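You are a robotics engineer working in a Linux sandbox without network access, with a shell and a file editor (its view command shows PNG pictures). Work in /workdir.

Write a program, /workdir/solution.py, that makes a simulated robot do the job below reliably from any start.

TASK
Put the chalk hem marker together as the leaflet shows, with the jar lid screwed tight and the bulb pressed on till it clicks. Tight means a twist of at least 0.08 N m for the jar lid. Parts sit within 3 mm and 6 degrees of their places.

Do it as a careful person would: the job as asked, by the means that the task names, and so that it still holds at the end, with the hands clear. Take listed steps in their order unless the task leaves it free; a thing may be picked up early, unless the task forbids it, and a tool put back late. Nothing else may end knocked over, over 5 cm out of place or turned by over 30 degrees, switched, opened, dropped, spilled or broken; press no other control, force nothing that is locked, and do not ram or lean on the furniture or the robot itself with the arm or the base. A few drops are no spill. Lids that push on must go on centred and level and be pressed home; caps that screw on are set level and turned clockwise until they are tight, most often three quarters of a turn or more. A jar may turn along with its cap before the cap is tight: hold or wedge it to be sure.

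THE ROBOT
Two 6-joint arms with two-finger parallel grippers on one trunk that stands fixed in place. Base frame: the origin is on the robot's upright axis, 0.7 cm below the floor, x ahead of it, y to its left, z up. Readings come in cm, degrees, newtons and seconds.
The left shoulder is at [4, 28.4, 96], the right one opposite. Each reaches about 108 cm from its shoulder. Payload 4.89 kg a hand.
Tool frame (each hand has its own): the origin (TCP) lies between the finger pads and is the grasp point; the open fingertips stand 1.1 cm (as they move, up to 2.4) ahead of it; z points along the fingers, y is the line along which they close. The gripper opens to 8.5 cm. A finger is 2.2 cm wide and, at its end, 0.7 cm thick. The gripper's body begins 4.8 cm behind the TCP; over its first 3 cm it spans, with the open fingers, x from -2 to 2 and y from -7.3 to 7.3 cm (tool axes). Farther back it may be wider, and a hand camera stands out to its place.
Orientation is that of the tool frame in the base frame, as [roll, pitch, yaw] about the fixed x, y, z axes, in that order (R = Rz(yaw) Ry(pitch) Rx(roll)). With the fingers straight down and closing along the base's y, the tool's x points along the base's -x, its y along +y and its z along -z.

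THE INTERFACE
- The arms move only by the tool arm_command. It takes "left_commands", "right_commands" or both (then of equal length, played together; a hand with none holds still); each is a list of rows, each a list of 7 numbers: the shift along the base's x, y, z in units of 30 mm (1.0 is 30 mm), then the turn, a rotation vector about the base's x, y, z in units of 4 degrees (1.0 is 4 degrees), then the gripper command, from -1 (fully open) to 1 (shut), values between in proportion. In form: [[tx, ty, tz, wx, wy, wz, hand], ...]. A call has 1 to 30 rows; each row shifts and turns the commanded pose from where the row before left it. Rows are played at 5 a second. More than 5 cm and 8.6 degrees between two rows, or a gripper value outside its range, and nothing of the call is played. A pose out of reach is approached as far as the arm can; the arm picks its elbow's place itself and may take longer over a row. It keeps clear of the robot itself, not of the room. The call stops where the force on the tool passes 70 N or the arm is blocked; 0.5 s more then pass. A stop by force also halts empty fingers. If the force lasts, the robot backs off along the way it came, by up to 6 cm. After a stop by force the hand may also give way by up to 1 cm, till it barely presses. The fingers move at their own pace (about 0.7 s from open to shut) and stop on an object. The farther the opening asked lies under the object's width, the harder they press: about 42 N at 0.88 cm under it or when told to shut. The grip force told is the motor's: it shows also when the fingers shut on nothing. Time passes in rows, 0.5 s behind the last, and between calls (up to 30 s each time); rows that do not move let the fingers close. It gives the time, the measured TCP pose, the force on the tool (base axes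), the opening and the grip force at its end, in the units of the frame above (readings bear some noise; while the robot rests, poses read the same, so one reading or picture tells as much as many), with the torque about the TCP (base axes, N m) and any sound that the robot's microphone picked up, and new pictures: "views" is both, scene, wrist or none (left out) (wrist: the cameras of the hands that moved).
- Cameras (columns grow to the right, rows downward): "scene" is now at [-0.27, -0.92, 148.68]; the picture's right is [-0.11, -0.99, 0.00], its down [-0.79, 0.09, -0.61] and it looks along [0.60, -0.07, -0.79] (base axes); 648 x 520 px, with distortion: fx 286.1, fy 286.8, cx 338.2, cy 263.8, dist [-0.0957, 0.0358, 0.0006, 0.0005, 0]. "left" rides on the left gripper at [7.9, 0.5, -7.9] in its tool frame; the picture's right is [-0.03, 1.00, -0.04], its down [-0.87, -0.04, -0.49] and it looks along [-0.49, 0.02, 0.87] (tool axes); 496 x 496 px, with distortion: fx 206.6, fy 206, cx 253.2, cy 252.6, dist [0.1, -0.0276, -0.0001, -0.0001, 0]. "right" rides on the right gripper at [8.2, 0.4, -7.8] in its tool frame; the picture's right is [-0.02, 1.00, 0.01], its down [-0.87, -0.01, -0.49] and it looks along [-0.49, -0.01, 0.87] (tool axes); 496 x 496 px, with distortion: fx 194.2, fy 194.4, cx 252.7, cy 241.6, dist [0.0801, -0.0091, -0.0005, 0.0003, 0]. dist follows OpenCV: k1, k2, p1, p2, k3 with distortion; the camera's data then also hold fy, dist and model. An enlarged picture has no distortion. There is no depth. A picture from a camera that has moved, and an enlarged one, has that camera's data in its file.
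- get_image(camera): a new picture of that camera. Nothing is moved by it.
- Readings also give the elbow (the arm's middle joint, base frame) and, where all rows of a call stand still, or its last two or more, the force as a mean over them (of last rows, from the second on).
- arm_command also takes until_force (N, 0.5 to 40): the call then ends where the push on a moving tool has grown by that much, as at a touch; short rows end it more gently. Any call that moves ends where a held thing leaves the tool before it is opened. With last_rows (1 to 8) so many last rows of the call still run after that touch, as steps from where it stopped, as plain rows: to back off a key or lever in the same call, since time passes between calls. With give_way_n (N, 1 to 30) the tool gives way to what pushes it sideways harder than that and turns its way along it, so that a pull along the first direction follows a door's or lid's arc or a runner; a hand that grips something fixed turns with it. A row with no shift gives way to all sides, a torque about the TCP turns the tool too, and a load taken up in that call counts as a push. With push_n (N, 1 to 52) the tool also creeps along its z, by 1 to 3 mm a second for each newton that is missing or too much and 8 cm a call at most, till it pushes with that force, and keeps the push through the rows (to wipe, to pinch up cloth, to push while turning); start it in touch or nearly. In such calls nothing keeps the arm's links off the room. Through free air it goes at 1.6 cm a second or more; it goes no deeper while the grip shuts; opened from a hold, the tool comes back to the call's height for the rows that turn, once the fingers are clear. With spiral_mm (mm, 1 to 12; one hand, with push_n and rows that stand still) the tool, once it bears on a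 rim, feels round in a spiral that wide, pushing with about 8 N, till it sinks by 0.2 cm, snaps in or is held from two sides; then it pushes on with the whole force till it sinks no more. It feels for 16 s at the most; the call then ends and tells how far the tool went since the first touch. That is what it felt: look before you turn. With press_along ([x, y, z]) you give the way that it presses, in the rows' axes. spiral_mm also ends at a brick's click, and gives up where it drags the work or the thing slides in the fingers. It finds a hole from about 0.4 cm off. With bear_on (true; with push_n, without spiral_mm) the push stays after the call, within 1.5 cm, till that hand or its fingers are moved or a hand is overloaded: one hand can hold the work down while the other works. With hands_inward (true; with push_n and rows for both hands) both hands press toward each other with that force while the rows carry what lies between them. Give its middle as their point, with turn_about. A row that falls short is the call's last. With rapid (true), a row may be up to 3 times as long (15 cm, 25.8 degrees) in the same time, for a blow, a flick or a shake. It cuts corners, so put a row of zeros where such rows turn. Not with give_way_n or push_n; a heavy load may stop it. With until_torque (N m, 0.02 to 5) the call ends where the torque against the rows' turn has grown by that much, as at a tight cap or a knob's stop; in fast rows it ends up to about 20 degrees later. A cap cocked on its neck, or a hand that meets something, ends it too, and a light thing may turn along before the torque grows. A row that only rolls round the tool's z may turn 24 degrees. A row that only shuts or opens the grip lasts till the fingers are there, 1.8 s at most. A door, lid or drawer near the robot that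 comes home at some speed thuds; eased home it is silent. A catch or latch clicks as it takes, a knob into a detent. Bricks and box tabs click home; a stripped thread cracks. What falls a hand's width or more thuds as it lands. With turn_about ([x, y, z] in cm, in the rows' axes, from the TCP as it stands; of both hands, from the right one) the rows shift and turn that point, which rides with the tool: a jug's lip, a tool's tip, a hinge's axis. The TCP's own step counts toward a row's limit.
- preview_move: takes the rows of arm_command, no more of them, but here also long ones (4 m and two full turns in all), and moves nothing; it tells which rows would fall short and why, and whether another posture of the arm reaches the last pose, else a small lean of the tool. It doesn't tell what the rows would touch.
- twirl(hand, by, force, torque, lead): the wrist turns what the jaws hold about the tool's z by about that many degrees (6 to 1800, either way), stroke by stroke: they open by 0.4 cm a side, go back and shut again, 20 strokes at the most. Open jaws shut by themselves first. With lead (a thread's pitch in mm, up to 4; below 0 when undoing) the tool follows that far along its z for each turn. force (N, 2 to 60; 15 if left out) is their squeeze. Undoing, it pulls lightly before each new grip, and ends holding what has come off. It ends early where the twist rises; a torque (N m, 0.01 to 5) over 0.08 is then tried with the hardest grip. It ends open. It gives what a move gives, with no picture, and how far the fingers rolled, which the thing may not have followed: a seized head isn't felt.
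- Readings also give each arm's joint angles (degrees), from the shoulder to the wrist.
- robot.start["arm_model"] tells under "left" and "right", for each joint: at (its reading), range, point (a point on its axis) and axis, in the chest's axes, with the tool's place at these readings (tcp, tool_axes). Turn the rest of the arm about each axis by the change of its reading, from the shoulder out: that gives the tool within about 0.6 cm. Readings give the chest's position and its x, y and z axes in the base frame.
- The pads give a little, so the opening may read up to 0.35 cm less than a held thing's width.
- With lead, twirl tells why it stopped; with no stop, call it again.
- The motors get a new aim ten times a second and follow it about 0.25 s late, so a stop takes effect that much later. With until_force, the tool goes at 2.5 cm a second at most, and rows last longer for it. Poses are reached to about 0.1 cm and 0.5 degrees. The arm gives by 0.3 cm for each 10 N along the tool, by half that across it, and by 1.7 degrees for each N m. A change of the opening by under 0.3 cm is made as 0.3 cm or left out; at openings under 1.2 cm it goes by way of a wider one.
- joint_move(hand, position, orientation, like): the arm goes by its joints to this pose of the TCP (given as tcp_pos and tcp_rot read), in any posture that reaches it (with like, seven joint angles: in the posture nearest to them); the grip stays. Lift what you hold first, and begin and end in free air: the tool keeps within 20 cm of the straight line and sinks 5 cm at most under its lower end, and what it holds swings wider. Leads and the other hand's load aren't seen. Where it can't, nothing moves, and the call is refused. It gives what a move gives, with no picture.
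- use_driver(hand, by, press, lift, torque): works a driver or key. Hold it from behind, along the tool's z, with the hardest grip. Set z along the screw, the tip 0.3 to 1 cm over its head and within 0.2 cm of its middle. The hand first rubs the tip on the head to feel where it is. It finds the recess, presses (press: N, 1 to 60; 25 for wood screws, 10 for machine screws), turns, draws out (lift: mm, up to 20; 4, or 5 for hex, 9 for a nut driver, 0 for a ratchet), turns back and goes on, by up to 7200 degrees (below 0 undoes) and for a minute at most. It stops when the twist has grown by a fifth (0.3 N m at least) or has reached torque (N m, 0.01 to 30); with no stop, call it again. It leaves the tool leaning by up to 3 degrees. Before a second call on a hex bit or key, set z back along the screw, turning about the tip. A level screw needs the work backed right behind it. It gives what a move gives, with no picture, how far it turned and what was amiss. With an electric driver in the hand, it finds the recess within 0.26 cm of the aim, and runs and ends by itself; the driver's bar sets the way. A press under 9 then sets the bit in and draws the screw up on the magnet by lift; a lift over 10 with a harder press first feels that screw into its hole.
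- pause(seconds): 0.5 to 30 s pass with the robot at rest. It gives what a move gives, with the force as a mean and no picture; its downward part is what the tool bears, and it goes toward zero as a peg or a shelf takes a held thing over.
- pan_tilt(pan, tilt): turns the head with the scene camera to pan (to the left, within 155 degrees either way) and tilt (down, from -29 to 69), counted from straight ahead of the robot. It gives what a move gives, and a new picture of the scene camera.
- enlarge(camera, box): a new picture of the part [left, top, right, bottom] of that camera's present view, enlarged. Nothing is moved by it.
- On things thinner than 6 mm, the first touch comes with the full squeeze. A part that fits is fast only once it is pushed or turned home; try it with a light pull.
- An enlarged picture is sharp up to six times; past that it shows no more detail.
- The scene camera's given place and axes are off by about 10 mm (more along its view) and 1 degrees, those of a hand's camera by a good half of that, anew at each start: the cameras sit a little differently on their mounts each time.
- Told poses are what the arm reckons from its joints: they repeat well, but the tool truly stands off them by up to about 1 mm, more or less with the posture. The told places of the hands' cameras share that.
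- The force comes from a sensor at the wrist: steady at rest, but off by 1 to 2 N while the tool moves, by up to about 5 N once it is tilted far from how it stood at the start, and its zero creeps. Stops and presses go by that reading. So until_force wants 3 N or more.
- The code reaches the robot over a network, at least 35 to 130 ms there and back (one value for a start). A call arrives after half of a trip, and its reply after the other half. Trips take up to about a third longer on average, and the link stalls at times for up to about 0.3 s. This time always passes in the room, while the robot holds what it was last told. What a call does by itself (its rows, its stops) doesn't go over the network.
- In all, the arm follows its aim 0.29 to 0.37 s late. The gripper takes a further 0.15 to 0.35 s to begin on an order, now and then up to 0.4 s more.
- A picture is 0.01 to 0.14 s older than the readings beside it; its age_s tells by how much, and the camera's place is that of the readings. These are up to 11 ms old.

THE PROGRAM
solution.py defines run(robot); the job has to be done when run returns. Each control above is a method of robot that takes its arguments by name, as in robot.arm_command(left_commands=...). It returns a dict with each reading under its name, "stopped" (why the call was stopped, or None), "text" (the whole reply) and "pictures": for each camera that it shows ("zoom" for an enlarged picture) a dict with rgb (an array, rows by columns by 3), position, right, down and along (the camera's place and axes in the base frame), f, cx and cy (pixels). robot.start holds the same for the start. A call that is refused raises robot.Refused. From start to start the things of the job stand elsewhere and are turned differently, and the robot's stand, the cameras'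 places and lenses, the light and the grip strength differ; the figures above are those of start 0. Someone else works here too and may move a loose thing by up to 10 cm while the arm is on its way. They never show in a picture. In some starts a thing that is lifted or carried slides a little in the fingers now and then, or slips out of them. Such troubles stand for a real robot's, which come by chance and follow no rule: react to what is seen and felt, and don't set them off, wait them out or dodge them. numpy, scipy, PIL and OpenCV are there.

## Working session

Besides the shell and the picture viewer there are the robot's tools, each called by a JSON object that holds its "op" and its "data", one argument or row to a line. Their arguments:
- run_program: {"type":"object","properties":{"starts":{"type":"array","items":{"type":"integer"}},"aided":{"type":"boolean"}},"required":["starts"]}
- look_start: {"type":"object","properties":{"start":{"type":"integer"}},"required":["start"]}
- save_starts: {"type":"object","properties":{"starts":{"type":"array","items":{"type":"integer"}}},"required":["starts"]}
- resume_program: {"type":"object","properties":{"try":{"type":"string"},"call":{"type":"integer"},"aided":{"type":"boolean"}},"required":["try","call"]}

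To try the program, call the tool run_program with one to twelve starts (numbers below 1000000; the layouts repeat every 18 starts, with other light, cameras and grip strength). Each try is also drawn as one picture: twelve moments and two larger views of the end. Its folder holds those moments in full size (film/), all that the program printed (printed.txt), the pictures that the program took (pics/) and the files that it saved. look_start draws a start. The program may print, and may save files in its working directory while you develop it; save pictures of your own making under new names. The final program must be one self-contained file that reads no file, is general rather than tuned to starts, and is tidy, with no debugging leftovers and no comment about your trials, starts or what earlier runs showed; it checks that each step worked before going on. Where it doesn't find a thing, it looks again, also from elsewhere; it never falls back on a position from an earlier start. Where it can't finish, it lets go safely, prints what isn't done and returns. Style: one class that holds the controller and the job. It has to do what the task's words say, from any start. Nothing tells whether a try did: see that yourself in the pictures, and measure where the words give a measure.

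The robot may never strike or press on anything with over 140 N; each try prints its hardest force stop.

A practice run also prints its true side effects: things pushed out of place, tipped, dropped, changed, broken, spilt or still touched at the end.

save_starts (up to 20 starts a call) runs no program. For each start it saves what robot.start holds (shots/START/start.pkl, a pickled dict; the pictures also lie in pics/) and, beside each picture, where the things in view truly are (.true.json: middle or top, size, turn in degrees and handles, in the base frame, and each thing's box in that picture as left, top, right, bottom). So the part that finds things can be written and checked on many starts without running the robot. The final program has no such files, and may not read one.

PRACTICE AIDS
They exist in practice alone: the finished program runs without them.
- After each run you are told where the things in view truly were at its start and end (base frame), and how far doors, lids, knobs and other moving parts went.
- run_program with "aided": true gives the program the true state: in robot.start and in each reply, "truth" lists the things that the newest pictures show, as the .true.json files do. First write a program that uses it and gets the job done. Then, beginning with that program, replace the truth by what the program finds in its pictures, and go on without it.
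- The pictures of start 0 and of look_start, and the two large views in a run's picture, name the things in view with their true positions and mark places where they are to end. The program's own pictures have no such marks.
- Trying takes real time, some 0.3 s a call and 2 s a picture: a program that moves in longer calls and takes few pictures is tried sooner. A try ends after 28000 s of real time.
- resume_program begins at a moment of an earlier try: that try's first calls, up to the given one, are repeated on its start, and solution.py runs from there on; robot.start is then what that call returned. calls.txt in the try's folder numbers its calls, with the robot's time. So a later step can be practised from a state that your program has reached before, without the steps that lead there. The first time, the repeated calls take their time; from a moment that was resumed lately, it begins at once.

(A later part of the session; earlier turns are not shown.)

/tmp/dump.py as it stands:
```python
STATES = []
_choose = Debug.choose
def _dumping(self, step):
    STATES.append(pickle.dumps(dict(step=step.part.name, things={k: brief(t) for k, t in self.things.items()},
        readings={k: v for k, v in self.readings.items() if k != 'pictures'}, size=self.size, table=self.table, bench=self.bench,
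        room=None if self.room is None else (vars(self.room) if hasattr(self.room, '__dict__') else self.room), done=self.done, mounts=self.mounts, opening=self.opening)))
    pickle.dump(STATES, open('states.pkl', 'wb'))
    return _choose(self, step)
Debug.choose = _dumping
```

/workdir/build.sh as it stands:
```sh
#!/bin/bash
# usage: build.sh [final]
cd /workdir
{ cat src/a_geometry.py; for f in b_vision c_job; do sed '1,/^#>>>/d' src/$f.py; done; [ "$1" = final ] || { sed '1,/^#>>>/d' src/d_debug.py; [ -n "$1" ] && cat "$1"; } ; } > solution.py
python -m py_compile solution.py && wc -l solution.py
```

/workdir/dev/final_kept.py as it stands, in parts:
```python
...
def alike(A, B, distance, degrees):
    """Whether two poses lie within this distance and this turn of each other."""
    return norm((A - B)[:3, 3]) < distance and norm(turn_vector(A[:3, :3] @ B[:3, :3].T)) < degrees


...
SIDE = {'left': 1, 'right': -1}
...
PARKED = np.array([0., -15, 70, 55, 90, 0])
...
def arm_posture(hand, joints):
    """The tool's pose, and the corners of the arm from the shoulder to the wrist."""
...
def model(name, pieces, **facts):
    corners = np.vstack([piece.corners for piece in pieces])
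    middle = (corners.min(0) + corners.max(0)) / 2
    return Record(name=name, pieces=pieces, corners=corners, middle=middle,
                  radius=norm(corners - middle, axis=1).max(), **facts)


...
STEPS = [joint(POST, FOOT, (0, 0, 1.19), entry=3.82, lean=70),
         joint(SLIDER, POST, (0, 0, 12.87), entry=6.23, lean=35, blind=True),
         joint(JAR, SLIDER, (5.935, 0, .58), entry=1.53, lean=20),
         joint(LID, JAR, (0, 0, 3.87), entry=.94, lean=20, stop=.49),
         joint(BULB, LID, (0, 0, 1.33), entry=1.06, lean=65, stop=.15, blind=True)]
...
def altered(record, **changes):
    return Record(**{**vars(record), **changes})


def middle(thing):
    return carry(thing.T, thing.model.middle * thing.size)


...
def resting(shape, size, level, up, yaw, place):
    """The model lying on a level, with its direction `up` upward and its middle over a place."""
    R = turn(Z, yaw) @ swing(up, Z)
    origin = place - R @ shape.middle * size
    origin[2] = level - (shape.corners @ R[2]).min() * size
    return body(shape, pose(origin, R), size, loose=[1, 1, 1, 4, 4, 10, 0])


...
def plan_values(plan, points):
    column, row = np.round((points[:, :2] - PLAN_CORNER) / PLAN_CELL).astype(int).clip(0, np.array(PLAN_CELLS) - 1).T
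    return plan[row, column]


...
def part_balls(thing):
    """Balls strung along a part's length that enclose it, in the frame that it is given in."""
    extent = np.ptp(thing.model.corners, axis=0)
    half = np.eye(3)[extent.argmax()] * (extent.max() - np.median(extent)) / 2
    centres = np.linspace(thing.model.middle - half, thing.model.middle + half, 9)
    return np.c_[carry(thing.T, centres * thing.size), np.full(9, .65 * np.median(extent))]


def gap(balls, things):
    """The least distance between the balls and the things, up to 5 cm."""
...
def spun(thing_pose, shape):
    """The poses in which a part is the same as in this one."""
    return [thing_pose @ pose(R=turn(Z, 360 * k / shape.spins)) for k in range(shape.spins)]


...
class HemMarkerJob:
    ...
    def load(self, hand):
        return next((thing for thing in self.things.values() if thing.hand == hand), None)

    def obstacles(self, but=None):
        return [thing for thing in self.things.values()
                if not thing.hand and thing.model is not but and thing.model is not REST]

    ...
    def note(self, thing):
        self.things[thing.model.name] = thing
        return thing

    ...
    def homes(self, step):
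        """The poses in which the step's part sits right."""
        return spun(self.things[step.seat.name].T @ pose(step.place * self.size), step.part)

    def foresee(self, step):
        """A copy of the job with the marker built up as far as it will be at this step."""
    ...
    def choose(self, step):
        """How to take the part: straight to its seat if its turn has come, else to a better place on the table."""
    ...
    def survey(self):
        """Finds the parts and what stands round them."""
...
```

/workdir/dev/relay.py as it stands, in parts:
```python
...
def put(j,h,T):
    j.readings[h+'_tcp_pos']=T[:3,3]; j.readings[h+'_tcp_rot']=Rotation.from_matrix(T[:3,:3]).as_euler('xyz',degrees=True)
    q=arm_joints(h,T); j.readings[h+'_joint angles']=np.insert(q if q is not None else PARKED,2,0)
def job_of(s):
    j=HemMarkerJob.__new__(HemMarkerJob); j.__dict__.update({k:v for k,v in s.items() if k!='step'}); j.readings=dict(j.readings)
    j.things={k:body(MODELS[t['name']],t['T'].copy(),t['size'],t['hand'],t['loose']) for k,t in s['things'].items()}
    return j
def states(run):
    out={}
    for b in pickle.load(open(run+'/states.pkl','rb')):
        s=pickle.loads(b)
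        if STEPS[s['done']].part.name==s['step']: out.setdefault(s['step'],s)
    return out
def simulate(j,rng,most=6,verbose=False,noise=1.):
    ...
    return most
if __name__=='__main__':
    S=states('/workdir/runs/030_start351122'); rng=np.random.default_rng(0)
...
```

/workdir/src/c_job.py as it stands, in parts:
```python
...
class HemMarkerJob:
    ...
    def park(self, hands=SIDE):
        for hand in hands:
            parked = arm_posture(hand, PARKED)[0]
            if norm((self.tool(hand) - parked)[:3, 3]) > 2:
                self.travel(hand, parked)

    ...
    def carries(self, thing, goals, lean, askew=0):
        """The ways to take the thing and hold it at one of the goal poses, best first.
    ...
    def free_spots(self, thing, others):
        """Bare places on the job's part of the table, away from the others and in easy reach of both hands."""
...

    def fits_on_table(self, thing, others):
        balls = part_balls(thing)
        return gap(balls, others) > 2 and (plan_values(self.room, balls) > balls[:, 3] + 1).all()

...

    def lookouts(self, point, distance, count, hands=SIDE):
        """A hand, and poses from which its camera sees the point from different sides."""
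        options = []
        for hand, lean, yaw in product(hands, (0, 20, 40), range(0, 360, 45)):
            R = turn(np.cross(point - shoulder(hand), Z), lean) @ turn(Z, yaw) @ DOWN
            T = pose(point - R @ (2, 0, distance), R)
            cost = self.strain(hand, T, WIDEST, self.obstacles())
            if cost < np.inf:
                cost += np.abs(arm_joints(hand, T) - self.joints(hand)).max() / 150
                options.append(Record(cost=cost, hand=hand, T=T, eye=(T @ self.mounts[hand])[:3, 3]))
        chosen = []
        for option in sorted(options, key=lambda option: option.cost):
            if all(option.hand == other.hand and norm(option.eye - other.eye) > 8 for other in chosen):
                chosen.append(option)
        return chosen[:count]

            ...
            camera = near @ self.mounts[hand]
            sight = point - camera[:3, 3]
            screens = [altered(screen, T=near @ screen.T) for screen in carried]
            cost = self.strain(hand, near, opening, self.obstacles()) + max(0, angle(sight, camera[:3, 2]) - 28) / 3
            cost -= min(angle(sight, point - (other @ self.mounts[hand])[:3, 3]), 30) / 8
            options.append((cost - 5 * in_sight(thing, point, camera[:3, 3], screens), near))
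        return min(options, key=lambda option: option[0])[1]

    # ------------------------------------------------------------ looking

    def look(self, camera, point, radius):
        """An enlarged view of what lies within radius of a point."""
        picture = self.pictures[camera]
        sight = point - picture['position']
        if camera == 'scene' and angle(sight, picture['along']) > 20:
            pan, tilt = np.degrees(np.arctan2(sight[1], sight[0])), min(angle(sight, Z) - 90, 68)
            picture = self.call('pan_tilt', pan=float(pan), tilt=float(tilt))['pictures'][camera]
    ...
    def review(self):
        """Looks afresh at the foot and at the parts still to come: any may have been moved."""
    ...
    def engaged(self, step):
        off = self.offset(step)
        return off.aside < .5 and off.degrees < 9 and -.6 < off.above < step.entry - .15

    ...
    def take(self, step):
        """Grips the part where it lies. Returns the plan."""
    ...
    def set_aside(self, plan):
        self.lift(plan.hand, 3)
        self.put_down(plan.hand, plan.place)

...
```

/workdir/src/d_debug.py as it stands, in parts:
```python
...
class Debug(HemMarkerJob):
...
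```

```bash
cd /workdir/dev && cat > relay2.py <<'E'
from relay import *
import json
S=states('/workdir/runs/030_start351122'); rng=np.random.default_rng(0)
for k in (167,187,205,211,229,253,270,276,294,300,317,341,347,364,367,386):
    p='/workdir/runs/029_start351122/pics/%03d_zoom'%k; c=json.load(open(p+'.json')); im=cv2.imread(p+'.png').astype(int)
    v,u=np.nonzero(im[...,0]-im[...,2]>12); u,v=np.median(u),np.median(v)
    R=np.array([c['right'],c['down'],c['along']]).T; d=R@[(u-c['cx'])/c['f'],(v-c['cy'])/c['f'],1]; e=np.array(c['position'])
    print(k,'jar',e+d*(75.8-e[2])/d[2],'eye',e,'along',R[:,2],'right',R[:,0])
E
python relay2.py; sed -n 1249,1311p final_kept.py
```

```text
167 jar [69.22  7.67 75.8 ] eye [74.88  3.2  89.59] along [-0.3   0.4  -0.87] right [-0.75 -0.66 -0.04]
187 jar [71.35 -3.09 75.8 ] eye [64.97  3.39 89.65] along [ 0.3  -0.4  -0.87] right [ 0.74  0.67 -0.05]
205 jar [71.29 -3.06 75.8 ] eye [65.11  3.66 89.58] along [ 0.29 -0.42 -0.86] right [ 0.74  0.67 -0.07]
211 jar [71.17 -3.16 75.8 ] eye [64.87  3.4  89.64] along [ 0.3  -0.41 -0.86] right [ 0.73  0.68 -0.06]
229 jar [71.22 -3.16 75.8 ] eye [64.86  3.31 89.48] along [ 0.3  -0.41 -0.86] right [ 0.74  0.67 -0.06]
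253 jar [71.3  -3.13 75.8 ] eye [64.91  3.4  89.61] along [ 0.3  -0.41 -0.86] right [ 0.74  0.67 -0.06]
270 jar [71.46 -3.02 75.8 ] eye [65.24  3.62 89.61] along [ 0.29 -0.41 -0.86] right [ 0.74  0.67 -0.08]
276 jar [71.37 -3.11 75.8 ] eye [65.05  3.4  89.51] along [ 0.3  -0.41 -0.86] right [ 0.74  0.67 -0.06]
294 jar [71.28 -3.04 75.8 ] eye [65.24  3.62 89.63] along [ 0.28 -0.42 -0.86] right [ 0.74  0.67 -0.08]
300 jar [71.22 -3.12 75.8 ] eye [64.88  3.36 89.62] along [ 0.31 -0.41 -0.86] right [ 0.73  0.68 -0.06]
317 jar [71.3 -3.1 75.8] eye [64.89  3.39 89.53] along [ 0.3  -0.41 -0.86] right [ 0.74  0.67 -0.06]
341 jar [71.25 -3.16 75.8 ] eye [64.9   3.37 89.59] along [ 0.3  -0.41 -0.86] right [ 0.74  0.67 -0.06]
347 jar [71.23 -3.13 75.8 ] eye [64.89  3.37 89.63] along [ 0.3  -0.41 -0.86] right [ 0.74  0.67 -0.07]
364 jar [71.35 -3.22 75.8 ] eye [65.01  3.22 89.59] along [ 0.3  -0.41 -0.86] right [ 0.74  0.67 -0.06]
367 jar [70.21 -2.56 75.8 ] eye [61.01  7.24 83.89] along [ 0.56 -0.66 -0.51] right [ 0.75  0.66 -0.03]
386 jar [69.41 -2.89 75.8 ] eye [64.96 -8.14 90.93] along [ 0.4   0.3  -0.87] right [-0.67  0.74 -0.06]
    def survey(self):
        """Finds the parts and what stands round them."""
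        self.park()
        self.measure_foot()
        foot = self.things[FOOT.name]
        wide = self.look('scene', middle(foot), 60)
        self.note(find_leaflet(wide, self.table, middle(foot)))
        for step in STEPS:
            self.locate(step.part)
        post = middle(self.things[POST.name])
        rest = self.spot('scene', REST, [(np.r_[post[:2], self.table], 18)])
        if rest and abs(carry(inv(rest.T), post)[1]) > 3.5:
            self.note(rest)
        self.room = free_room(wide, self.table, self.obstacles(LEAFLET))
        self.bench = cv2.convexHull(np.float32([middle(thing)[:2] for thing in self.obstacles()]))[:, 0]

    def review(self):
        """Looks afresh at the foot and at the parts still to come: any may have been moved."""
        step = STEPS[self.done]
        view = self.look('scene', np.r_[self.bench.mean(0), self.table], 34)
        for shape in [FOOT] + [later.part for later in STEPS[self.done:]]:
            known = altered(self.things[shape.name], loose=ANYWHERE)
            seen = self.doubted(track(view, known, Z, 3, 1, self.screens()))
            turned = norm(turn_vector(seen.T[:3, :3] @ known.T[:3, :3].T)) > 4 and shape is FOOT
            masked = shape is not FOOT and 1 - in_sight(known, middle(known), eye_of(view)[:3, 3], self.marker())
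            if seen.merit > shape.least - 1.5 * masked and not turned:
                continue
            below = np.r_[middle(known)[:2], self.table]
            if shape is FOOT:
                self.find_marker(below)
            elif shape is step.part:
                self.locate(shape, [below, self.homes(step)[0][:3, 3]])
            else:
                self.note(self.spot('scene', shape, [(below, 16)]) or known)

    def find_marker(self, place):
        """Finds the foot again that has been moved from this place, with all that is on it."""
        parts = self.marker()
        was, seen = parts[0], self.locate(FOOT, [place])
        yaw = turn_vector(seen.T[:3, :3] @ was.T[:3, :3].T)[2]
        motion = pose((middle(seen) - middle(was)) * (1, 1, 0)) @ about(middle(was), turn(Z, yaw))
        for part in parts:
            self.note(altered(part, T=motion @ part.T))

    def take_stock(self):
        """After trouble: goes back over parts that have come off, and sees if the next is in its seat already."""
        while self.done:
            known = altered(self.things[STEPS[self.done - 1].part.name], loose=ANYWHERE)
            view = self.look('scene', middle(known), known.model.radius + 4)
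            fallen = track(view, known, Z, 3, 1.5, self.screens()).match < .5 and self.spot(
                'scene', known.model, self.areas())
            if not fallen or fallen.merit < known.model.least + .3:
                break
            self.note(fallen)
            self.done -= 1
        step = STEPS[self.done]
        if not self.engaged(step):
            seated = body(step.part, self.homes(step)[0] @ pose(step.stop * Z), self.size, loose=ANYWHERE)
            view = self.look('scene', middle(seated), step.part.radius + 4)
            if self.doubted(track(view, seated, Z, 3, 1, self.screens())).merit > step.part.least + .2:
                self.note(seated)

    # ------------------------------------------------------------ taking and leaving
```

```bash
cd /workdir && cat /tmp/dump.py - > /tmp/dump2.py <<'E'
def _only_survey(self):
    self.survey(); self.choose(STEPS[0])
Debug.run = _only_survey
E
./build.sh /tmp/dump2.py
```

```text
1742 solution.py
```

{"op": "run_program", "data": {
  "starts": [0,1,2,3,4,5,6,7,8],
  "aided": true
}}

```text
start 0: the program ran to its end; ended at 87 s after 53 calls; force stops 0; side effects: none; picture: runs/031_start0/film.png
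truly, at the start (base frame, cm): hem marker foot middle [77.6, -5.7, 77.1], turned -7.0 degrees; ruled post middle [42.5, 12.1, 76.5], turned -19.0 degrees; nozzle slider middle [67.6, -18.3, 76.0], turned -67.0 degrees; chalk jar middle [59.4, -9.3, 77.0], turned -166.0 degrees; jar lid middle [51.3, -0.8, 75.9], turned -57.0 degrees; puffer bulb middle [83.4, -26.1, 76.5], turned -70.0 degrees; black crepe swatch middle [85.8, -40.2, 76.4], turned -24.0 degrees; post rest middle [44.9, 12.2, 75.6], turned -47.0 degrees; leaflet middle [94.5, 15.1, 88.6], turned -49.0 degrees; grey wool swatch middle [94.5, -42.0, 76.4], turned -24.0 degrees; card rest middle [93.7, -33.2, 75.5], turned -24.0 degrees; green satin swatch middle [91.7, -27.0, 76.4], turned -24.0 degrees
truly, at the end (base frame, cm): hem marker foot middle [77.6, -5.7, 77.1], turned -7.0 degrees; ruled post middle [42.5, 12.1, 76.5], turned -19.0 degrees; nozzle slider middle [67.6, -18.3, 76.0], turned -67.0 degrees; chalk jar middle [59.4, -9.3, 77.0], turned -166.0 degrees; jar lid middle [51.3, -0.8, 75.9], turned -57.0 degrees; puffer bulb middle [83.4, -26.1, 76.5], turned -70.0 degrees
t 84.8 views 40 calls 53 cpu 46

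start 1: the program ran to its end; ended at 71 s after 39 calls; force stops 0; side effects: none; picture: runs/031_start1/film.png
truly, at the start (base frame, cm): hem marker foot middle [54.8, 19.6, 76.4], turned -157.0 degrees; ruled post middle [40.5, 32.8, 76.0], turned -56.0 degrees; nozzle slider middle [69.2, 10.5, 75.2], turned 171.0 degrees; chalk jar middle [62.1, 2.9, 76.3], turned -100.0 degrees; jar lid middle [77.7, 0.4, 75.0], turned -146.0 degrees; puffer bulb middle [39.3, 13.2, 75.7], turned 19.0 degrees; leaflet middle [78.1, 38.1, 87.5], turned -43.0 degrees; black crepe swatch middle [76.1, -13.9, 75.5], turned -69.0 degrees; grey wool swatch middle [80.8, -21.1, 75.5], turned -69.0 degrees; post rest middle [43.0, 31.9, 74.6], turned -46.0 degrees; card rest middle [86.3, -14.6, 74.6], turned -69.0 degrees; green satin swatch middle [89.2, -9.0, 75.5], turned -69.0 degrees
truly, at the end (base frame, cm): hem marker foot middle [54.8, 19.6, 76.4], turned -157.0 degrees; ruled post middle [40.5, 32.8, 76.0], turned -56.0 degrees; nozzle slider middle [69.2, 10.5, 75.2], turned 171.0 degrees; chalk jar middle [62.1, 2.9, 76.3], turned -100.0 degrees; jar lid middle [77.7, 0.4, 75.0], turned -146.0 degrees; puffer bulb middle [39.3, 13.2, 75.7], turned 19.0 degrees
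t 45.2 views 30 calls 39 cpu 38

start 2: the program ran to its end; ended at 71 s after 33 calls; force stops 0; side effects: none; picture: runs/031_start2/film.png
truly, at the start (base frame, cm): hem marker foot middle [58.4, 11.3, 75.5], turned -147.0 degrees; ruled post middle [44.8, 25.9, 75.2], turned -50.0 degrees; nozzle slider middle [71.5, -12.6, 74.4], turned 4.0 degrees; chalk jar middle [52.8, 1.6, 75.4], turned 174.0 degrees; jar lid middle [72.6, 0.9, 74.2], turned -107.0 degrees; puffer bulb middle [82.5, -2.5, 74.9], turned -170.0 degrees; leaflet middle [79.3, 28.7, 85.9], turned -51.0 degrees; post rest middle [45.0, 22.9, 73.8], turned -43.0 degrees; black crepe swatch middle [78.5, -28.8, 74.7], turned -56.0 degrees
truly, at the end (base frame, cm): hem marker foot middle [58.4, 11.3, 75.5], turned -147.0 degrees; ruled post middle [44.8, 25.9, 75.2], turned -50.0 degrees; nozzle slider middle [71.5, -12.6, 74.4], turned 4.0 degrees; chalk jar middle [52.8, 1.6, 75.4], turned 174.0 degrees; jar lid middle [72.6, 0.9, 74.2], turned -107.0 degrees; puffer bulb middle [82.5, -2.5, 74.9], turned -170.0 degrees
t 50.4 views 23 calls 33 cpu 32

start 3: the program ran to its end; ended at 65 s after 33 calls; force stops 0; side effects: none; picture: runs/031_start3/film.png
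truly, at the start (base frame, cm): hem marker foot middle [67.5, -15.6, 75.7], turned -174.0 degrees; ruled post middle [62.3, -4.7, 75.5], turned -67.0 degrees; nozzle slider middle [57.1, -45.7, 74.6], turned -92.0 degrees; chalk jar middle [76.3, -37.5, 75.6], turned 105.0 degrees; jar lid middle [51.8, -14.4, 74.4], turned -179.0 degrees; puffer bulb middle [64.4, -28.9, 75.0], turned 89.0 degrees; post rest middle [65.4, -4.9, 74.1], turned -72.0 degrees; black crepe swatch middle [60.9, -68.0, 75.0], turned -57.0 degrees
truly, at the end (base frame, cm): hem marker foot middle [67.5, -15.6, 75.7], turned -174.0 degrees; ruled post middle [62.3, -4.7, 75.5], turned -67.0 degrees; nozzle slider middle [57.1, -45.7, 74.6], turned -92.0 degrees; chalk jar middle [76.3, -37.5, 75.6], turned 105.0 degrees; jar lid middle [51.8, -14.4, 74.4], turned -179.0 degrees; puffer bulb middle [64.4, -28.9, 75.0], turned 89.0 degrees
t 43.7 views 24 calls 33 cpu 34

start 4: the program ran to its end; ended at 94 s after 53 calls; force stops 0; side effects: none; picture: runs/031_start4/film.png
truly, at the start (base frame, cm): hem marker foot middle [62.6, -35.8, 75.7], turned 9.0 degrees; ruled post middle [62.8, -20.8, 75.4], turned -61.0 degrees; nozzle slider middle [42.7, -69.6, 74.5], turned -69.0 degrees; chalk jar middle [48.8, -45.7, 75.6], turned 61.0 degrees; jar lid middle [60.1, -66.6, 74.4], turned 174.0 degrees; puffer bulb middle [59.6, -60.2, 75.0], turned -124.0 degrees; black crepe swatch middle [43.6, -83.1, 74.9], turned -82.0 degrees; green satin swatch middle [57.9, -81.0, 74.9], turned -82.0 degrees; post rest middle [63.5, -21.9, 74.0], turned -65.0 degrees; card rest middle [53.8, -86.0, 73.9], turned -82.0 degrees; grey wool swatch middle [46.8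, -91.5, 74.9], turned -82.0 degrees; red satin swatch middle [61.1, -89.3, 74.9], turned -82.0 degrees
truly, at the end (base frame, cm): hem marker foot middle [62.6, -35.8, 75.7], turned 9.0 degrees; ruled post middle [62.8, -20.8, 75.4], turned -61.0 degrees; nozzle slider middle [42.7, -69.6, 74.5], turned -69.0 degrees; chalk jar middle [48.8, -45.7, 75.6], turned 61.0 degrees; jar lid middle [60.1, -66.6, 74.4], turned 174.0 degrees; puffer bulb middle [59.6, -60.2, 75.0], turned -124.0 degrees
t 91.2 views 36 calls 53 cpu 44

start 5: the program ran to its end; ended at 72 s after 34 calls; force stops 0; side effects: none; picture: runs/031_start5/film.png
truly, at the start (base frame, cm): hem marker foot middle [64.5, -34.6, 77.1], turned -88.0 degrees; ruled post middle [53.8, -20.8, 75.9], turned -80.0 degrees; nozzle slider middle [50.6, -55.8, 75.9], turned 63.0 degrees; chalk jar middle [57.2, -68.8, 77.0], turned -95.0 degrees; jar lid middle [51.1, -40.0, 75.8], turned -54.0 degrees; puffer bulb middle [48.0, -67.7, 76.4], turned 73.0 degrees; post rest middle [56.2, -21.7, 75.3], turned -53.0 degrees; black crepe swatch middle [46.0, -83.9, 76.3], turned -85.0 degrees; green satin swatch middle [60.7, -82.5, 76.3], turned -85.0 degrees
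truly, at the end (base frame, cm): hem marker foot middle [64.5, -34.6, 77.1], turned -88.0 degrees; ruled post middle [53.8, -20.8, 75.9], turned -80.0 degrees; nozzle slider middle [50.6, -55.8, 75.9], turned 63.0 degrees; chalk jar middle [57.2, -68.8, 77.0], turned -95.0 degrees; jar lid middle [51.1, -40.0, 75.8], turned -54.0 degrees; puffer bulb middle [48.0, -67.7, 76.4], turned 73.0 degrees
t 48.8 views 24 calls 34 cpu 35

start 6: the program ran to its end; ended at 73 s after 33 calls; force stops 0; side effects: none; picture: runs/031_start6/film.png
truly, at the start (base frame, cm): hem marker foot middle [53.8, 12.7, 76.9], turned 13.0 degrees; ruled post middle [46.2, 27.1, 76.7], turned -37.0 degrees; nozzle slider middle [74.5, -12.2, 75.8], turned 103.0 degrees; chalk jar middle [78.4, 14.9, 76.9], turned -34.0 degrees; jar lid middle [81.5, -2.8, 75.7], turned 85.0 degrees; puffer bulb middle [70.6, 0.9, 76.3], turned -7.0 degrees; leaflet middle [84.2, 35.5, 87.3], turned -60.0 degrees; post rest middle [43.9, 25.8, 75.3], turned -59.0 degrees; black crepe swatch middle [88.7, -21.8, 76.1], turned -50.0 degrees; grey wool swatch middle [95.8, -27.1, 76.1], turned -50.0 degrees
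truly, at the end (base frame, cm): hem marker foot middle [53.8, 12.7, 76.9], turned 13.0 degrees; ruled post middle [46.2, 27.1, 76.7], turned -37.0 degrees; nozzle slider middle [74.5, -12.2, 75.8], turned 103.0 degrees; chalk jar middle [78.4, 14.9, 76.9], turned -34.0 degrees; jar lid middle [81.5, -2.8, 75.7], turned 85.0 degrees; puffer bulb middle [70.6, 0.9, 76.3], turned -7.0 degrees
t 51.6 views 23 calls 33 cpu 34

start 7: the program ran to its end; ended at 79 s after 37 calls; force stops 0; side effects: none; picture: runs/031_start7/film.png
truly, at the start (base frame, cm): hem marker foot middle [68.6, -42.3, 76.5], turned -161.0 degrees; ruled post middle [65.3, -18.6, 76.3], turned -73.0 degrees; nozzle slider middle [59.1, -31.7, 75.4], turned 10.0 degrees; chalk jar middle [68.0, -31.7, 76.5], turned -2.0 degrees; jar lid middle [49.9, -67.8, 75.3], turned 113.0 degrees; puffer bulb middle [62.4, -60.2, 75.9], turned -18.0 degrees; post rest middle [65.3, -18.6, 74.9], turned -73.0 degrees; black crepe swatch middle [50.8, -79.4, 75.9], turned -87.0 degrees; green satin swatch middle [65.7, -78.6, 75.9], turned -87.0 degrees; card rest middle [60.9, -83.3, 74.9], turned -87.0 degrees; grey wool swatch middle [53.2, -88.2, 75.9], turned -87.0 degrees
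truly, at the end (base frame, cm): hem marker foot middle [68.6, -42.3, 76.5], turned -161.0 degrees; ruled post middle [65.3, -18.6, 76.3], turned -73.0 degrees; nozzle slider middle [59.1, -31.7, 75.4], turned 10.0 degrees; chalk jar middle [68.0, -31.7, 76.5], turned -2.0 degrees; jar lid middle [49.9, -67.8, 75.3], turned 113.0 degrees; puffer bulb middle [62.4, -60.2, 75.9], turned -18.0 degrees
t 78.8 views 26 calls 37 cpu 38

start 8: the program ran to its end; ended at 110 s after 63 calls; force stops 0; side effects: none; picture: runs/031_start8/film.png
truly, at the start (base frame, cm): hem marker foot middle [46.2, 13.7, 76.8], turned 44.0 degrees; ruled post middle [39.8, 20.6, 76.5], turned -48.0 degrees; nozzle slider middle [58.5, -0.9, 75.6], turned -78.0 degrees; chalk jar middle [67.0, 8.9, 76.7], turned 157.0 degrees; jar lid middle [88.7, -9.1, 75.5], turned -62.0 degrees; puffer bulb middle [66.6, 22.0, 76.1], turned -142.0 degrees; black crepe swatch middle [75.6, -26.0, 76.0], turned -59.0 degrees; grey wool swatch middle [81.8, -32.6, 76.0], turned -59.0 degrees; card rest middle [86.3, -24.8, 75.0], turned -59.0 degrees; green satin swatch middle [88.2, -18.5, 76.0], turned -59.0 degrees; post rest middle [39.8, 20.6, 75.1], turned -48.0 degrees; red satin swatch middle [94.5, -25.0, 76.0], turned -59.0 degrees; leaflet middle [88.0, 26.9, 87.8], turned -38.0 degrees
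truly, at the end (base frame, cm): hem marker foot middle [46.2, 13.7, 76.8], turned 44.0 degrees; ruled post middle [39.8, 20.6, 76.5], turned -48.0 degrees; nozzle slider middle [58.5, -0.9, 75.6], turned -78.0 degrees; chalk jar middle [67.0, 8.9, 76.7], turned 157.0 degrees; jar lid middle [88.7, -9.1, 75.5], turned -62.0 degrees; puffer bulb middle [66.6, 22.0, 76.1], turned -142.0 degrees
t 106.6 views 41 calls 63 cpu 55
```

{"op": "run_program", "data": {
  "starts": [9,10,11,12,13,14,15,16,17],
  "aided": true
}}

```text
start 9: the program ran to its end; ended at 82 s after 48 calls; force stops 0; side effects: none; picture: runs/032_start9/film.png
truly, at the start (base frame, cm): hem marker foot middle [68.4, 2.4, 76.2], turned 114.0 degrees; ruled post middle [54.0, 10.2, 74.6], turned -58.0 degrees; nozzle slider middle [99.6, -8.7, 75.0], turned 82.0 degrees; chalk jar middle [64.2, -14.8, 76.1], turned -93.0 degrees; jar lid middle [80.8, 5.7, 74.9], turned -2.0 degrees; puffer bulb middle [85.9, -17.6, 75.5], turned -93.0 degrees; leaflet middle [93.0, 23.1, 86.2], turned -66.0 degrees; post rest middle [54.8, 16.8, 74.5], turned -66.0 degrees
truly, at the end (base frame, cm): hem marker foot middle [68.4, 2.4, 76.2], turned 114.0 degrees; ruled post middle [54.0, 10.2, 74.6], turned -58.0 degrees; nozzle slider middle [99.6, -8.7, 75.0], turned 82.0 degrees; chalk jar middle [64.2, -14.8, 76.1], turned -93.0 degrees; jar lid middle [80.8, 5.7, 74.9], turned -2.0 degrees; puffer bulb middle [85.9, -17.6, 75.5], turned -93.0 degrees
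t 44.4 views 39 calls 48 cpu 50

start 10: the program ran to its end; ended at 70 s after 33 calls; force stops 0; side effects: none; picture: runs/032_start10/film.png
truly, at the start (base frame, cm): hem marker foot middle [55.7, 3.2, 77.0], turned -56.0 degrees; ruled post middle [51.4, 19.3, 76.9], turned 116.0 degrees; nozzle slider middle [63.7, -14.4, 75.9], turned -88.0 degrees; chalk jar middle [83.0, -5.0, 77.0], turned -111.0 degrees; jar lid middle [74.4, 2.1, 75.8], turned 140.0 degrees; puffer bulb middle [77.9, -20.0, 76.4], turned -141.0 degrees; black crepe swatch middle [84.4, -28.4, 76.3], turned -62.0 degrees; post rest middle [51.8, 22.3, 75.5], turned -51.0 degrees; grey wool swatch middle [89.9, -35.0, 76.3], turned -62.0 degrees; leaflet middle [90.3, 22.3, 88.9], turned -50.0 degrees; card rest middle [94.6, -27.8, 75.4], turned -62.0 degrees; green satin swatch middle [96.8, -21.9, 76.3], turned -62.0 degrees
truly, at the end (base frame, cm): hem marker foot middle [55.7, 3.2, 77.0], turned -56.0 degrees; ruled post middle [51.4, 19.3, 76.9], turned 116.0 degrees; nozzle slider middle [63.7, -14.4, 75.9], turned -88.0 degrees; chalk jar middle [83.0, -5.0, 77.0], turned -111.0 degrees; jar lid middle [74.4, 2.1, 75.8], turned 140.0 degrees; puffer bulb middle [77.9, -20.0, 76.4], turned -141.0 degrees
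t 48.9 views 23 calls 33 cpu 33

start 11: the program ran to its end; ended at 74 s after 38 calls; force stops 0; side effects: none; picture: runs/032_start11/film.png
truly, at the start (base frame, cm): hem marker foot middle [68.6, 8.4, 77.3], turned 167.0 degrees; ruled post middle [44.0, 18.4, 76.4], turned -52.0 degrees; nozzle slider middle [73.8, -15.0, 76.1], turned 110.0 degrees; chalk jar middle [64.8, -2.2, 77.2], turned -55.0 degrees; jar lid middle [89.6, -8.3, 76.0], turned -107.0 degrees; puffer bulb middle [83.0, -11.9, 76.6], turned 6.0 degrees; post rest middle [48.6, 15.1, 75.6], turned -15.0 degrees; black crepe swatch middle [90.2, -30.1, 76.5], turned -18.0 degrees; green satin swatch middle [94.8, -15.9, 76.5], turned -18.0 degrees; grey wool swatch middle [99.4, -30.9, 76.5], turned -18.0 degrees; leaflet middle [89.0, 29.6, 87.5], turned -37.0 degrees
truly, at the end (base frame, cm): hem marker foot middle [68.6, 8.4, 77.3], turned 167.0 degrees; ruled post middle [44.0, 18.4, 76.4], turned -52.0 degrees; nozzle slider middle [73.8, -15.0, 76.1], turned 110.0 degrees; chalk jar middle [64.8, -2.2, 77.2], turned -55.0 degrees; jar lid middle [89.6, -8.3, 76.0], turned -107.0 degrees; puffer bulb middle [83.0, -11.9, 76.6], turned 6.0 degrees
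t 70.1 views 25 calls 38 cpu 37

start 12: the program ran to its end; ended at 71 s after 33 calls; force stops 0; side effects: none; picture: runs/032_start12/film.png
truly, at the start (base frame, cm): hem marker foot middle [48.4, -0.8, 75.7], turned 168.0 degrees; ruled post middle [52.1, 29.2, 75.3], turned -76.0 degrees; nozzle slider middle [62.1, 16.1, 74.5], turned 25.0 degrees; chalk jar middle [60.3, -16.3, 75.6], turned 138.0 degrees; jar lid middle [53.9, -15.8, 74.4], turned -121.0 degrees; puffer bulb middle [41.1, 20.5, 75.0], turned 61.0 degrees; green satin swatch middle [59.1, -34.2, 74.8], turned -107.0 degrees; card rest middle [53.4, -36.9, 74.0], turned -107.0 degrees; red satin swatch middle [58.5, -42.8, 74.8], turned -107.0 degrees; black crepe swatch middle [45.8, -30.3, 74.8], turned -107.0 degrees; grey wool swatch middle [45.2, -38.8, 74.8], turned -107.0 degrees; post rest middle [57.5, 30.1, 74.0], turned -74.0 degrees; leaflet middle [78.4, -57.2, 85.8], turned -96.0 degrees; swatch book back middle [45.3, -54.1, 75.3], turned -117.0 degrees; leaflet middle [83.9, 5.6, 85.8], turned -102.0 degrees
truly, at the end (base frame, cm): hem marker foot middle [48.4, -0.8, 75.7], turned 168.0 degrees; ruled post middle [52.1, 29.2, 75.3], turned -76.0 degrees; nozzle slider middle [62.1, 16.1, 74.5], turned 25.0 degrees; chalk jar middle [60.3, -16.3, 75.6], turned 138.0 degrees; jar lid middle [53.9, -15.8, 74.4], turned -121.0 degrees; puffer bulb middle [41.1, 20.5, 75.0], turned 61.0 degrees
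t 50.2 views 23 calls 33 cpu 33

start 13: the program ran to its end; ended at 73 s after 34 calls; force stops 0; side effects: none; picture: runs/032_start13/film.png
truly, at the start (base frame, cm): hem marker foot middle [34.1, 14.8, 77.0], turned 112.0 degrees; ruled post middle [51.9, 35.0, 76.6], turned -89.0 degrees; nozzle slider middle [56.4, 9.8, 75.8], turned 22.0 degrees; chalk jar middle [44.6, -13.0, 76.9], turned 56.0 degrees; jar lid middle [38.7, -15.8, 75.7], turned -70.0 degrees; puffer bulb middle [34.6, -8.7, 76.3], turned -96.0 degrees; green satin swatch middle [43.0, -32.8, 76.1], turned -94.0 degrees; post rest middle [53.8, 34.9, 75.2], turned -98.0 degrees; red satin swatch middle [44.3, -41.4, 76.1], turned -94.0 degrees; card rest middle [38.0, -36.7, 75.2], turned -94.0 degrees; leaflet middle [77.4, 5.2, 87.4], turned -86.0 degrees; black crepe swatch middle [28.9, -31.9, 76.1], turned -94.0 degrees; grey wool swatch middle [30.3, -40.5, 76.1], turned -94.0 degrees; swatch book back middle [42.6, -50.7, 76.7], turned -91.0 degrees
truly, at the end (base frame, cm): hem marker foot middle [34.1, 14.8, 77.0], turned 112.0 degrees; ruled post middle [51.9, 35.0, 76.6], turned -89.0 degrees; nozzle slider middle [56.4, 9.8, 75.8], turned 22.0 degrees; chalk jar middle [44.6, -13.0, 76.9], turned 56.0 degrees; jar lid middle [38.7, -15.8, 75.7], turned -70.0 degrees; puffer bulb middle [34.6, -8.7, 76.3], turned -96.0 degrees
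t 49.8 views 24 calls 34 cpu 34

start 14: the program ran to its end; ended at 69 s after 32 calls; force stops 0; side effects: none; picture: runs/032_start14/film.png
truly, at the start (base frame, cm): hem marker foot middle [60.0, 15.4, 75.7], turned 130.0 degrees; ruled post middle [44.9, 24.2, 75.1], turned -48.0 degrees; nozzle slider middle [71.5, -15.7, 74.6], turned -131.0 degrees; chalk jar middle [75.8, 3.1, 75.6], turned 141.0 degrees; jar lid middle [56.2, 0.9, 74.4], turned -92.0 degrees; puffer bulb middle [78.9, -19.2, 75.0], turned 173.0 degrees; leaflet middle [84.2, 30.3, 86.5], turned -44.0 degrees; post rest middle [45.2, 27.3, 74.0], turned -30.0 degrees; black crepe swatch middle [87.4, -26.8, 74.9], turned -41.0 degrees
truly, at the end (base frame, cm): hem marker foot middle [60.0, 15.4, 75.7], turned 130.0 degrees; ruled post middle [44.9, 24.2, 75.1], turned -48.0 degrees; nozzle slider middle [71.5, -15.7, 74.6], turned -131.0 degrees; chalk jar middle [75.8, 3.1, 75.6], turned 141.0 degrees; jar lid middle [56.2, 0.9, 74.4], turned -92.0 degrees; puffer bulb middle [78.9, -19.2, 75.0], turned 173.0 degrees
t 46.1 views 23 calls 32 cpu 34

start 15: the program ran to its end; ended at 84 s after 42 calls; force stops 0; side effects: none; picture: runs/032_start15/film.png
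truly, at the start (base frame, cm): hem marker foot middle [57.1, 4.8, 76.0], turned -125.0 degrees; ruled post middle [48.7, 17.9, 75.2], turned -46.0 degrees; nozzle slider middle [73.6, -14.6, 74.8], turned -64.0 degrees; chalk jar middle [79.2, -9.3, 75.9], turned -42.0 degrees; jar lid middle [86.9, -4.5, 74.7], turned -52.0 degrees; puffer bulb middle [72.8, 18.6, 75.3], turned 57.0 degrees; post rest middle [49.4, 20.0, 74.3], turned -20.0 degrees; leaflet middle [82.8, 31.1, 86.2], turned -49.0 degrees; black crepe swatch middle [84.9, -20.9, 75.1], turned -51.0 degrees; grey wool swatch middle [91.5, -26.3, 75.1], turned -51.0 degrees
truly, at the end (base frame, cm): hem marker foot middle [57.1, 4.8, 76.0], turned -125.0 degrees; ruled post middle [48.7, 17.9, 75.2], turned -46.0 degrees; nozzle slider middle [73.6, -14.6, 74.8], turned -64.0 degrees; chalk jar middle [79.2, -9.3, 75.9], turned -42.0 degrees; jar lid middle [86.9, -4.5, 74.7], turned -52.0 degrees; puffer bulb middle [72.8, 18.6, 75.3], turned 57.0 degrees
t 81.5 views 26 calls 42 cpu 36

start 16: the program ran to its end; ended at 68 s after 32 calls; force stops 0; side effects: none; picture: runs/032_start16/film.png
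truly, at the start (base frame, cm): hem marker foot middle [58.6, 19.8, 76.2], turned -47.0 degrees; ruled post middle [40.0, 26.2, 75.8], turned -43.0 degrees; nozzle slider middle [49.1, 9.3, 75.0], turned -59.0 degrees; chalk jar middle [70.3, 7.5, 76.1], turned 135.0 degrees; jar lid middle [70.6, 1.4, 74.8], turned 122.0 degrees; puffer bulb middle [82.2, 4.0, 75.5], turned -11.0 degrees; post rest middle [36.7, 25.1, 74.4], turned -36.0 degrees; leaflet middle [80.6, 36.3, 86.2], turned -33.0 degrees; black crepe swatch middle [79.9, -21.0, 75.3], turned -32.0 degrees; green satin swatch middle [87.6, -8.7, 75.3], turned -32.0 degrees; card rest middle [88.6, -15.2, 74.4], turned -32.0 degrees
truly, at the end (base frame, cm): hem marker foot middle [58.6, 19.8, 76.2], turned -47.0 degrees; ruled post middle [40.0, 26.2, 75.8], turned -43.0 degrees; nozzle slider middle [49.1, 9.3, 75.0], turned -59.0 degrees; chalk jar middle [70.3, 7.5, 76.1], turned 135.0 degrees; jar lid middle [70.6, 1.4, 74.8], turned 122.0 degrees; puffer bulb middle [82.2, 4.0, 75.5], turned -11.0 degrees
t 46.4 views 23 calls 32 cpu 34

start 17: the program ran to its end; ended at 65 s after 32 calls; force stops 0; side effects: none; picture: runs/032_start17/film.png
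truly, at the start (base frame, cm): hem marker foot middle [69.0, 10.3, 76.9], turned -71.0 degrees; ruled post middle [57.4, 31.5, 76.7], turned -46.0 degrees; nozzle slider middle [55.4, 7.7, 75.8], turned 135.0 degrees; chalk jar middle [79.2, 15.9, 76.8], turned -159.0 degrees; jar lid middle [75.3, -2.2, 75.6], turned 0.0 degrees; puffer bulb middle [76.8, -15.2, 76.3], turned 44.0 degrees; post rest middle [54.5, 30.8, 75.3], turned -39.0 degrees; black crepe swatch middle [83.9, -26.5, 76.2], turned -29.0 degrees; leaflet middle [89.7, 31.5, 86.8], turned -58.0 degrees; green satin swatch middle [91.3, -13.5, 76.2], turned -29.0 degrees
truly, at the end (base frame, cm): hem marker foot middle [69.0, 10.3, 76.9], turned -71.0 degrees; ruled post middle [57.4, 31.5, 76.7], turned -46.0 degrees; nozzle slider middle [55.4, 7.7, 75.8], turned 135.0 degrees; chalk jar middle [79.2, 15.9, 76.8], turned -159.0 degrees; jar lid middle [75.3, -2.2, 75.6], turned 0.0 degrees; puffer bulb middle [76.8, -15.2, 76.3], turned 44.0 degrees
t 41.8 views 23 calls 32 cpu 34
```

```bash
cd /workdir && cp dev/final_kept.py solution.py && ls runs/03[12]*/states.pkl | wc -l && cd dev && cat > relay3.py <<'E'
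import os; os.environ['OMP_NUM_THREADS']=os.environ['OPENBLAS_NUM_THREADS']='1'
from relay import *
from multiprocessing import Pool
from collections import Counter
RUNS=sorted(glob.glob('/workdir/runs/03[12]_*'),key=lambda r:int(r.split('start')[1]))
def setup(case):
    layout,k,lie,seed=case; rng=np.random.default_rng([layout,k,lie,seed]); step=STEPS[k]
    j=job_of(states(RUNS[layout])['post']); j=j.foresee(step); j.done=k
    for h in SIDE: put(j,h,arm_posture(h,PARKED)[0])
    a,b=middle(j.things[step.part.name]),j.homes(step)[0][:3,3]; others=j.obstacles(step.part)
    for _ in range(300):
        p=a+(b-a)*rng.random()+rng.normal(size=3)*3
        t=resting(step.part,j.size,j.table,step.part.lies[lie][0],rng.random()*360,p); balls=part_balls(t)
        if gap(balls,others)>0 and (plan_values(j.room,balls)>0).all(): break
    j.note(t); return j,rng
def one(case):
    j,rng=setup(case); t0=time.process_time(); n=simulate(j,rng,most=4); return case,n,time.process_time()-t0
if __name__=='__main__':
    cases=[(l,k,lie,s) for l in range(18) for k,st in enumerate(STEPS) for lie in range(len(st.part.lies)) for s in range(int(sys.argv[2]))]
    with Pool(2) as P: R=P.map(one,cases,4)
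    pickle.dump(R,open(sys.argv[1],'wb'))
    for k,st in enumerate(STEPS):
        for lie in range(len(st.part.lies)):
            r=[x for x in R if x[0][1:3]==(k,lie)]
            print(st.part.name,np.array(st.part.lies[lie][0]),dict(sorted(Counter(x[1] for x in r).items())),f'cpu max {max(x[2] for x in r):.0f}s')
E
time python relay3.py /tmp/relay_old.pkl 2
```

```text
18
Still running in the background as job /tmp/bash_jobs.1000/dd302ea1c0f0 (pid 8908).
```

```bash
cat /tmp/bash_jobs.1000/dd302ea1c0f0/std{out,err}; cd /workdir/dev; python -c "
import pickle
print([(c,n) for c,n,t in pickle.load(open('/tmp/relay_old.pkl','rb')) if n in(-1,4)])"
```

```text
18
post [0. 1. 0.] {0: 36} cpu max 0s
post [1. 0. 0.] {0: 35, 1: 1} cpu max 1s
slider [0. 0. 1.] {0: 36} cpu max 0s
slider [0.08 1.   0.  ] {0: 18, 1: 18} cpu max 1s
slider [ 0.08 -1.    0.  ] {0: 23, 1: 12, 2: 1} cpu max 3s
slider [1. 0. 0.] {0: 23, 1: 12, 2: 1} cpu max 4s
slider [-0.09  0.   -1.  ] {1: 32, 2: 4} cpu max 3s
jar [0. 0. 1.] {0: 36} cpu max 0s
jar [1. 0. 0.] {1: 25, 2: 8, 4: 3} cpu max 12s
jar [-0. -0. -1.] {2: 24, 3: 6, 4: 6} cpu max 12s
lid [0. 0. 1.] {0: 36} cpu max 2s
lid [1. 0. 0.] {1: 14, 2: 12, 4: 10} cpu max 22s
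lid [ 0.64  0.   -0.77] {2: 15, 3: 1, 4: 20} cpu max 23s
bulb [0.97 0.   0.25] {0: 32, 1: 4} cpu max 3s
bulb [0. 0. 1.] {0: 36} cpu max 2s

real	11m18.212s
user	21m44.888s
sys	0m0.616s
[((1, 3, 1, 0), 4), ((1, 3, 2, 0), 4), ((1, 3, 2, 1), 4), ((2, 2, 2, 1), 4), ((2, 3, 2, 0), 4), ((2, 3, 2, 1), 4), ((3, 2, 1, 0), 4), ((4, 2, 1, 1), 4), ((4, 2, 2, 0), 4), ((4, 2, 2, 1), 4), ((4, 3, 2, 0), 4), ((4, 3, 2, 1), 4), ((5, 3, 1, 0), 4), ((6, 3, 2, 0), 4), ((6, 3, 2, 1), 4), ((7, 3, 1, 1), 4), ((7, 3, 2, 0), 4), ((7, 3, 2, 1), 4), ((8, 3, 1, 1), 4), ((8, 3, 2, 0), 4), ((8, 3, 2, 1), 4), ((10, 2, 2, 1), 4), ((10, 3, 1, 0), 4), ((10, 3, 1, 1), 4), ((10, 3, 2, 1), 4), ((11, 2, 2, 1), 4), ((11, 3, 2, 0), 4), ((12, 3, 2, 0), 4), ((12, 3, 2, 1), 4), ((13, 3, 2, 0), 4), ((14, 3, 1, 0), 4), ((14, 3, 2, 0), 4), ((15, 3, 1, 0), 4), ((15, 3, 2, 0), 4), ((15, 3, 2, 1), 4), ((16, 2, 1, 1), 4), ((16, 2, 2, 0), 4), ((16, 3, 1, 1), 4), ((17, 3, 1, 1), 4)]
```

```bash
cd /workdir && python - <<'E'
p='src/c_job.py'; s=open(p).read()
a=s.index('    def fits_on_table(self'); b=s.index('    # ------------------------------------------------------------ looking')
b=s.index('    def lookouts(self')
print(s.count('fits_on_table'))
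new='''    def sites(self, thing, up, spot, others):
        """The thing with this direction upward, each way round in which it has room at a spot and does not lie now."""
        for yaw in range(0, 360, 45):
            site = resting(thing.model, self.size, self.table, up, yaw, spot)
            balls = part_balls(site)
            same = any(alike(site.T, T, 3, 20) for T in spun(thing.T, thing.model))
            if not same and gap(balls, others) > 2 and (plan_values(self.room, balls) > balls[:, 3] + 1).all():
                yield site

    def choose(self, step):
        """How to take the part: straight to its seat if its turn has come, else to a better place on the table.

        A place is better if the part can go on from it to its seat, or be turned there nearer to right side up.
        """
        thing, future = self.things[step.part.name], self.foresee(step)
        homes = future.homes(step)
        if step.part is STEPS[self.done].part:
            if direct := self.carries(thing, [thing.T] if self.engaged(step) else homes, step.lean):
                return altered(direct[0], direct=True)
        others = future.obstacles(step.part) + self.obstacles(step.part)
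        ups, spots = [up for up, _ in thing.model.lies], self.free_spots(thing, others)
        for askew, rank in product((0, 25, -25), range(len(ups))):
            relays = []
            for spot in spots:
                sites = list(self.sites(thing, ups[rank], spot, others))
                righted = [site.T for up in ups[:rank] for site in self.sites(thing, up, spot, others)]
                while plans := self.carries(thing, [site.T for site in sites], 65, askew):
                    relays.append(altered(plans[0], direct=False))
                    site = sites.pop(plans[0].place.index)
                    if future.carries(site, homes, step.lean) or self.carries(site, righted, 65):
                        return relays[-1]
            if relays:
                return relays[0]
        raise RuntimeError(f'no hand can take the {step.part.name} where it lies')

'''
open(p,'w').write(s[:a]+new+s[b:])
E
grep -n fits_on_table src/*.py; cd dev; time python relay3.py /tmp/relay_new.pkl 2; python -c "
import pickle
print([(c,n) for c,n,t in pickle.load(open('/tmp/relay_new.pkl','rb')) if n in(-1,4)])"
```

```text
2
post [0. 1. 0.] {0: 36} cpu max 0s
post [1. 0. 0.] {0: 35, 1: 1} cpu max 1s
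slider [0. 0. 1.] {0: 36} cpu max 0s
slider [0.08 1.   0.  ] {0: 18, 1: 16, 2: 2} cpu max 1s
slider [ 0.08 -1.    0.  ] {0: 23, 1: 9, 2: 4} cpu max 3s
slider [1. 0. 0.] {0: 23, 1: 12, 2: 1} cpu max 3s
slider [-0.09  0.   -1.  ] {1: 22, 2: 14} cpu max 2s
jar [0. 0. 1.] {0: 36} cpu max 0s
jar [1. 0. 0.] {1: 25, 2: 11} cpu max 3s
jar [-0. -0. -1.] {2: 36} cpu max 2s
lid [0. 0. 1.] {0: 36} cpu max 2s
lid [1. 0. 0.] {1: 14, 2: 20, 3: 2} cpu max 11s
lid [ 0.64  0.   -0.77] {2: 36} cpu max 8s
bulb [0.97 0.   0.25] {0: 32, 1: 4} cpu max 2s
bulb [0. 0. 1.] {0: 36} cpu max 2s
[]
real	6m15.407s
user	12m12.797s
sys	0m0.316s
```

```bash
cd /workdir && cat > /tmp/topple.py <<'E'
_choose, _advance = Debug.choose, Debug.advance
LAID = []
def _laying(self, step):
    if not getattr(self, 'laying', False): return _choose(self, step)
    thing = self.things[step.part.name]; others = self.foresee(step).obstacles(step.part) + self.obstacles(step.part)
    for spot in self.free_spots(thing, others):
        if plans := self.carries(thing, [s.T for s in self.sites(thing, X, spot, others)], 65):
            return altered(plans[0], direct=False)
    raise RuntimeError('probe: cannot lay it down')
def _advancing(self):
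    step = STEPS[self.done]
    if step.part.name in ('jar', 'lid') and step.part.name not in LAID:
        LAID.append(step.part.name); self.park(); self.review(); self.laying = True
        try:
            self.set_aside(self.take(step))
            self.set_aside(self.take(step))
        finally: self.laying = False
        print('probe: laid the', step.part.name, 'down')
    _advance(self)
Debug.choose, Debug.advance = _laying, _advancing
MOST_TROUBLES = 8
E
./build.sh /tmp/topple.py; grep -n "^MOST_TROUBLES" src/c_job.py
```

```text
1761 solution.py
11:MOST_TROUBLES = 20
```

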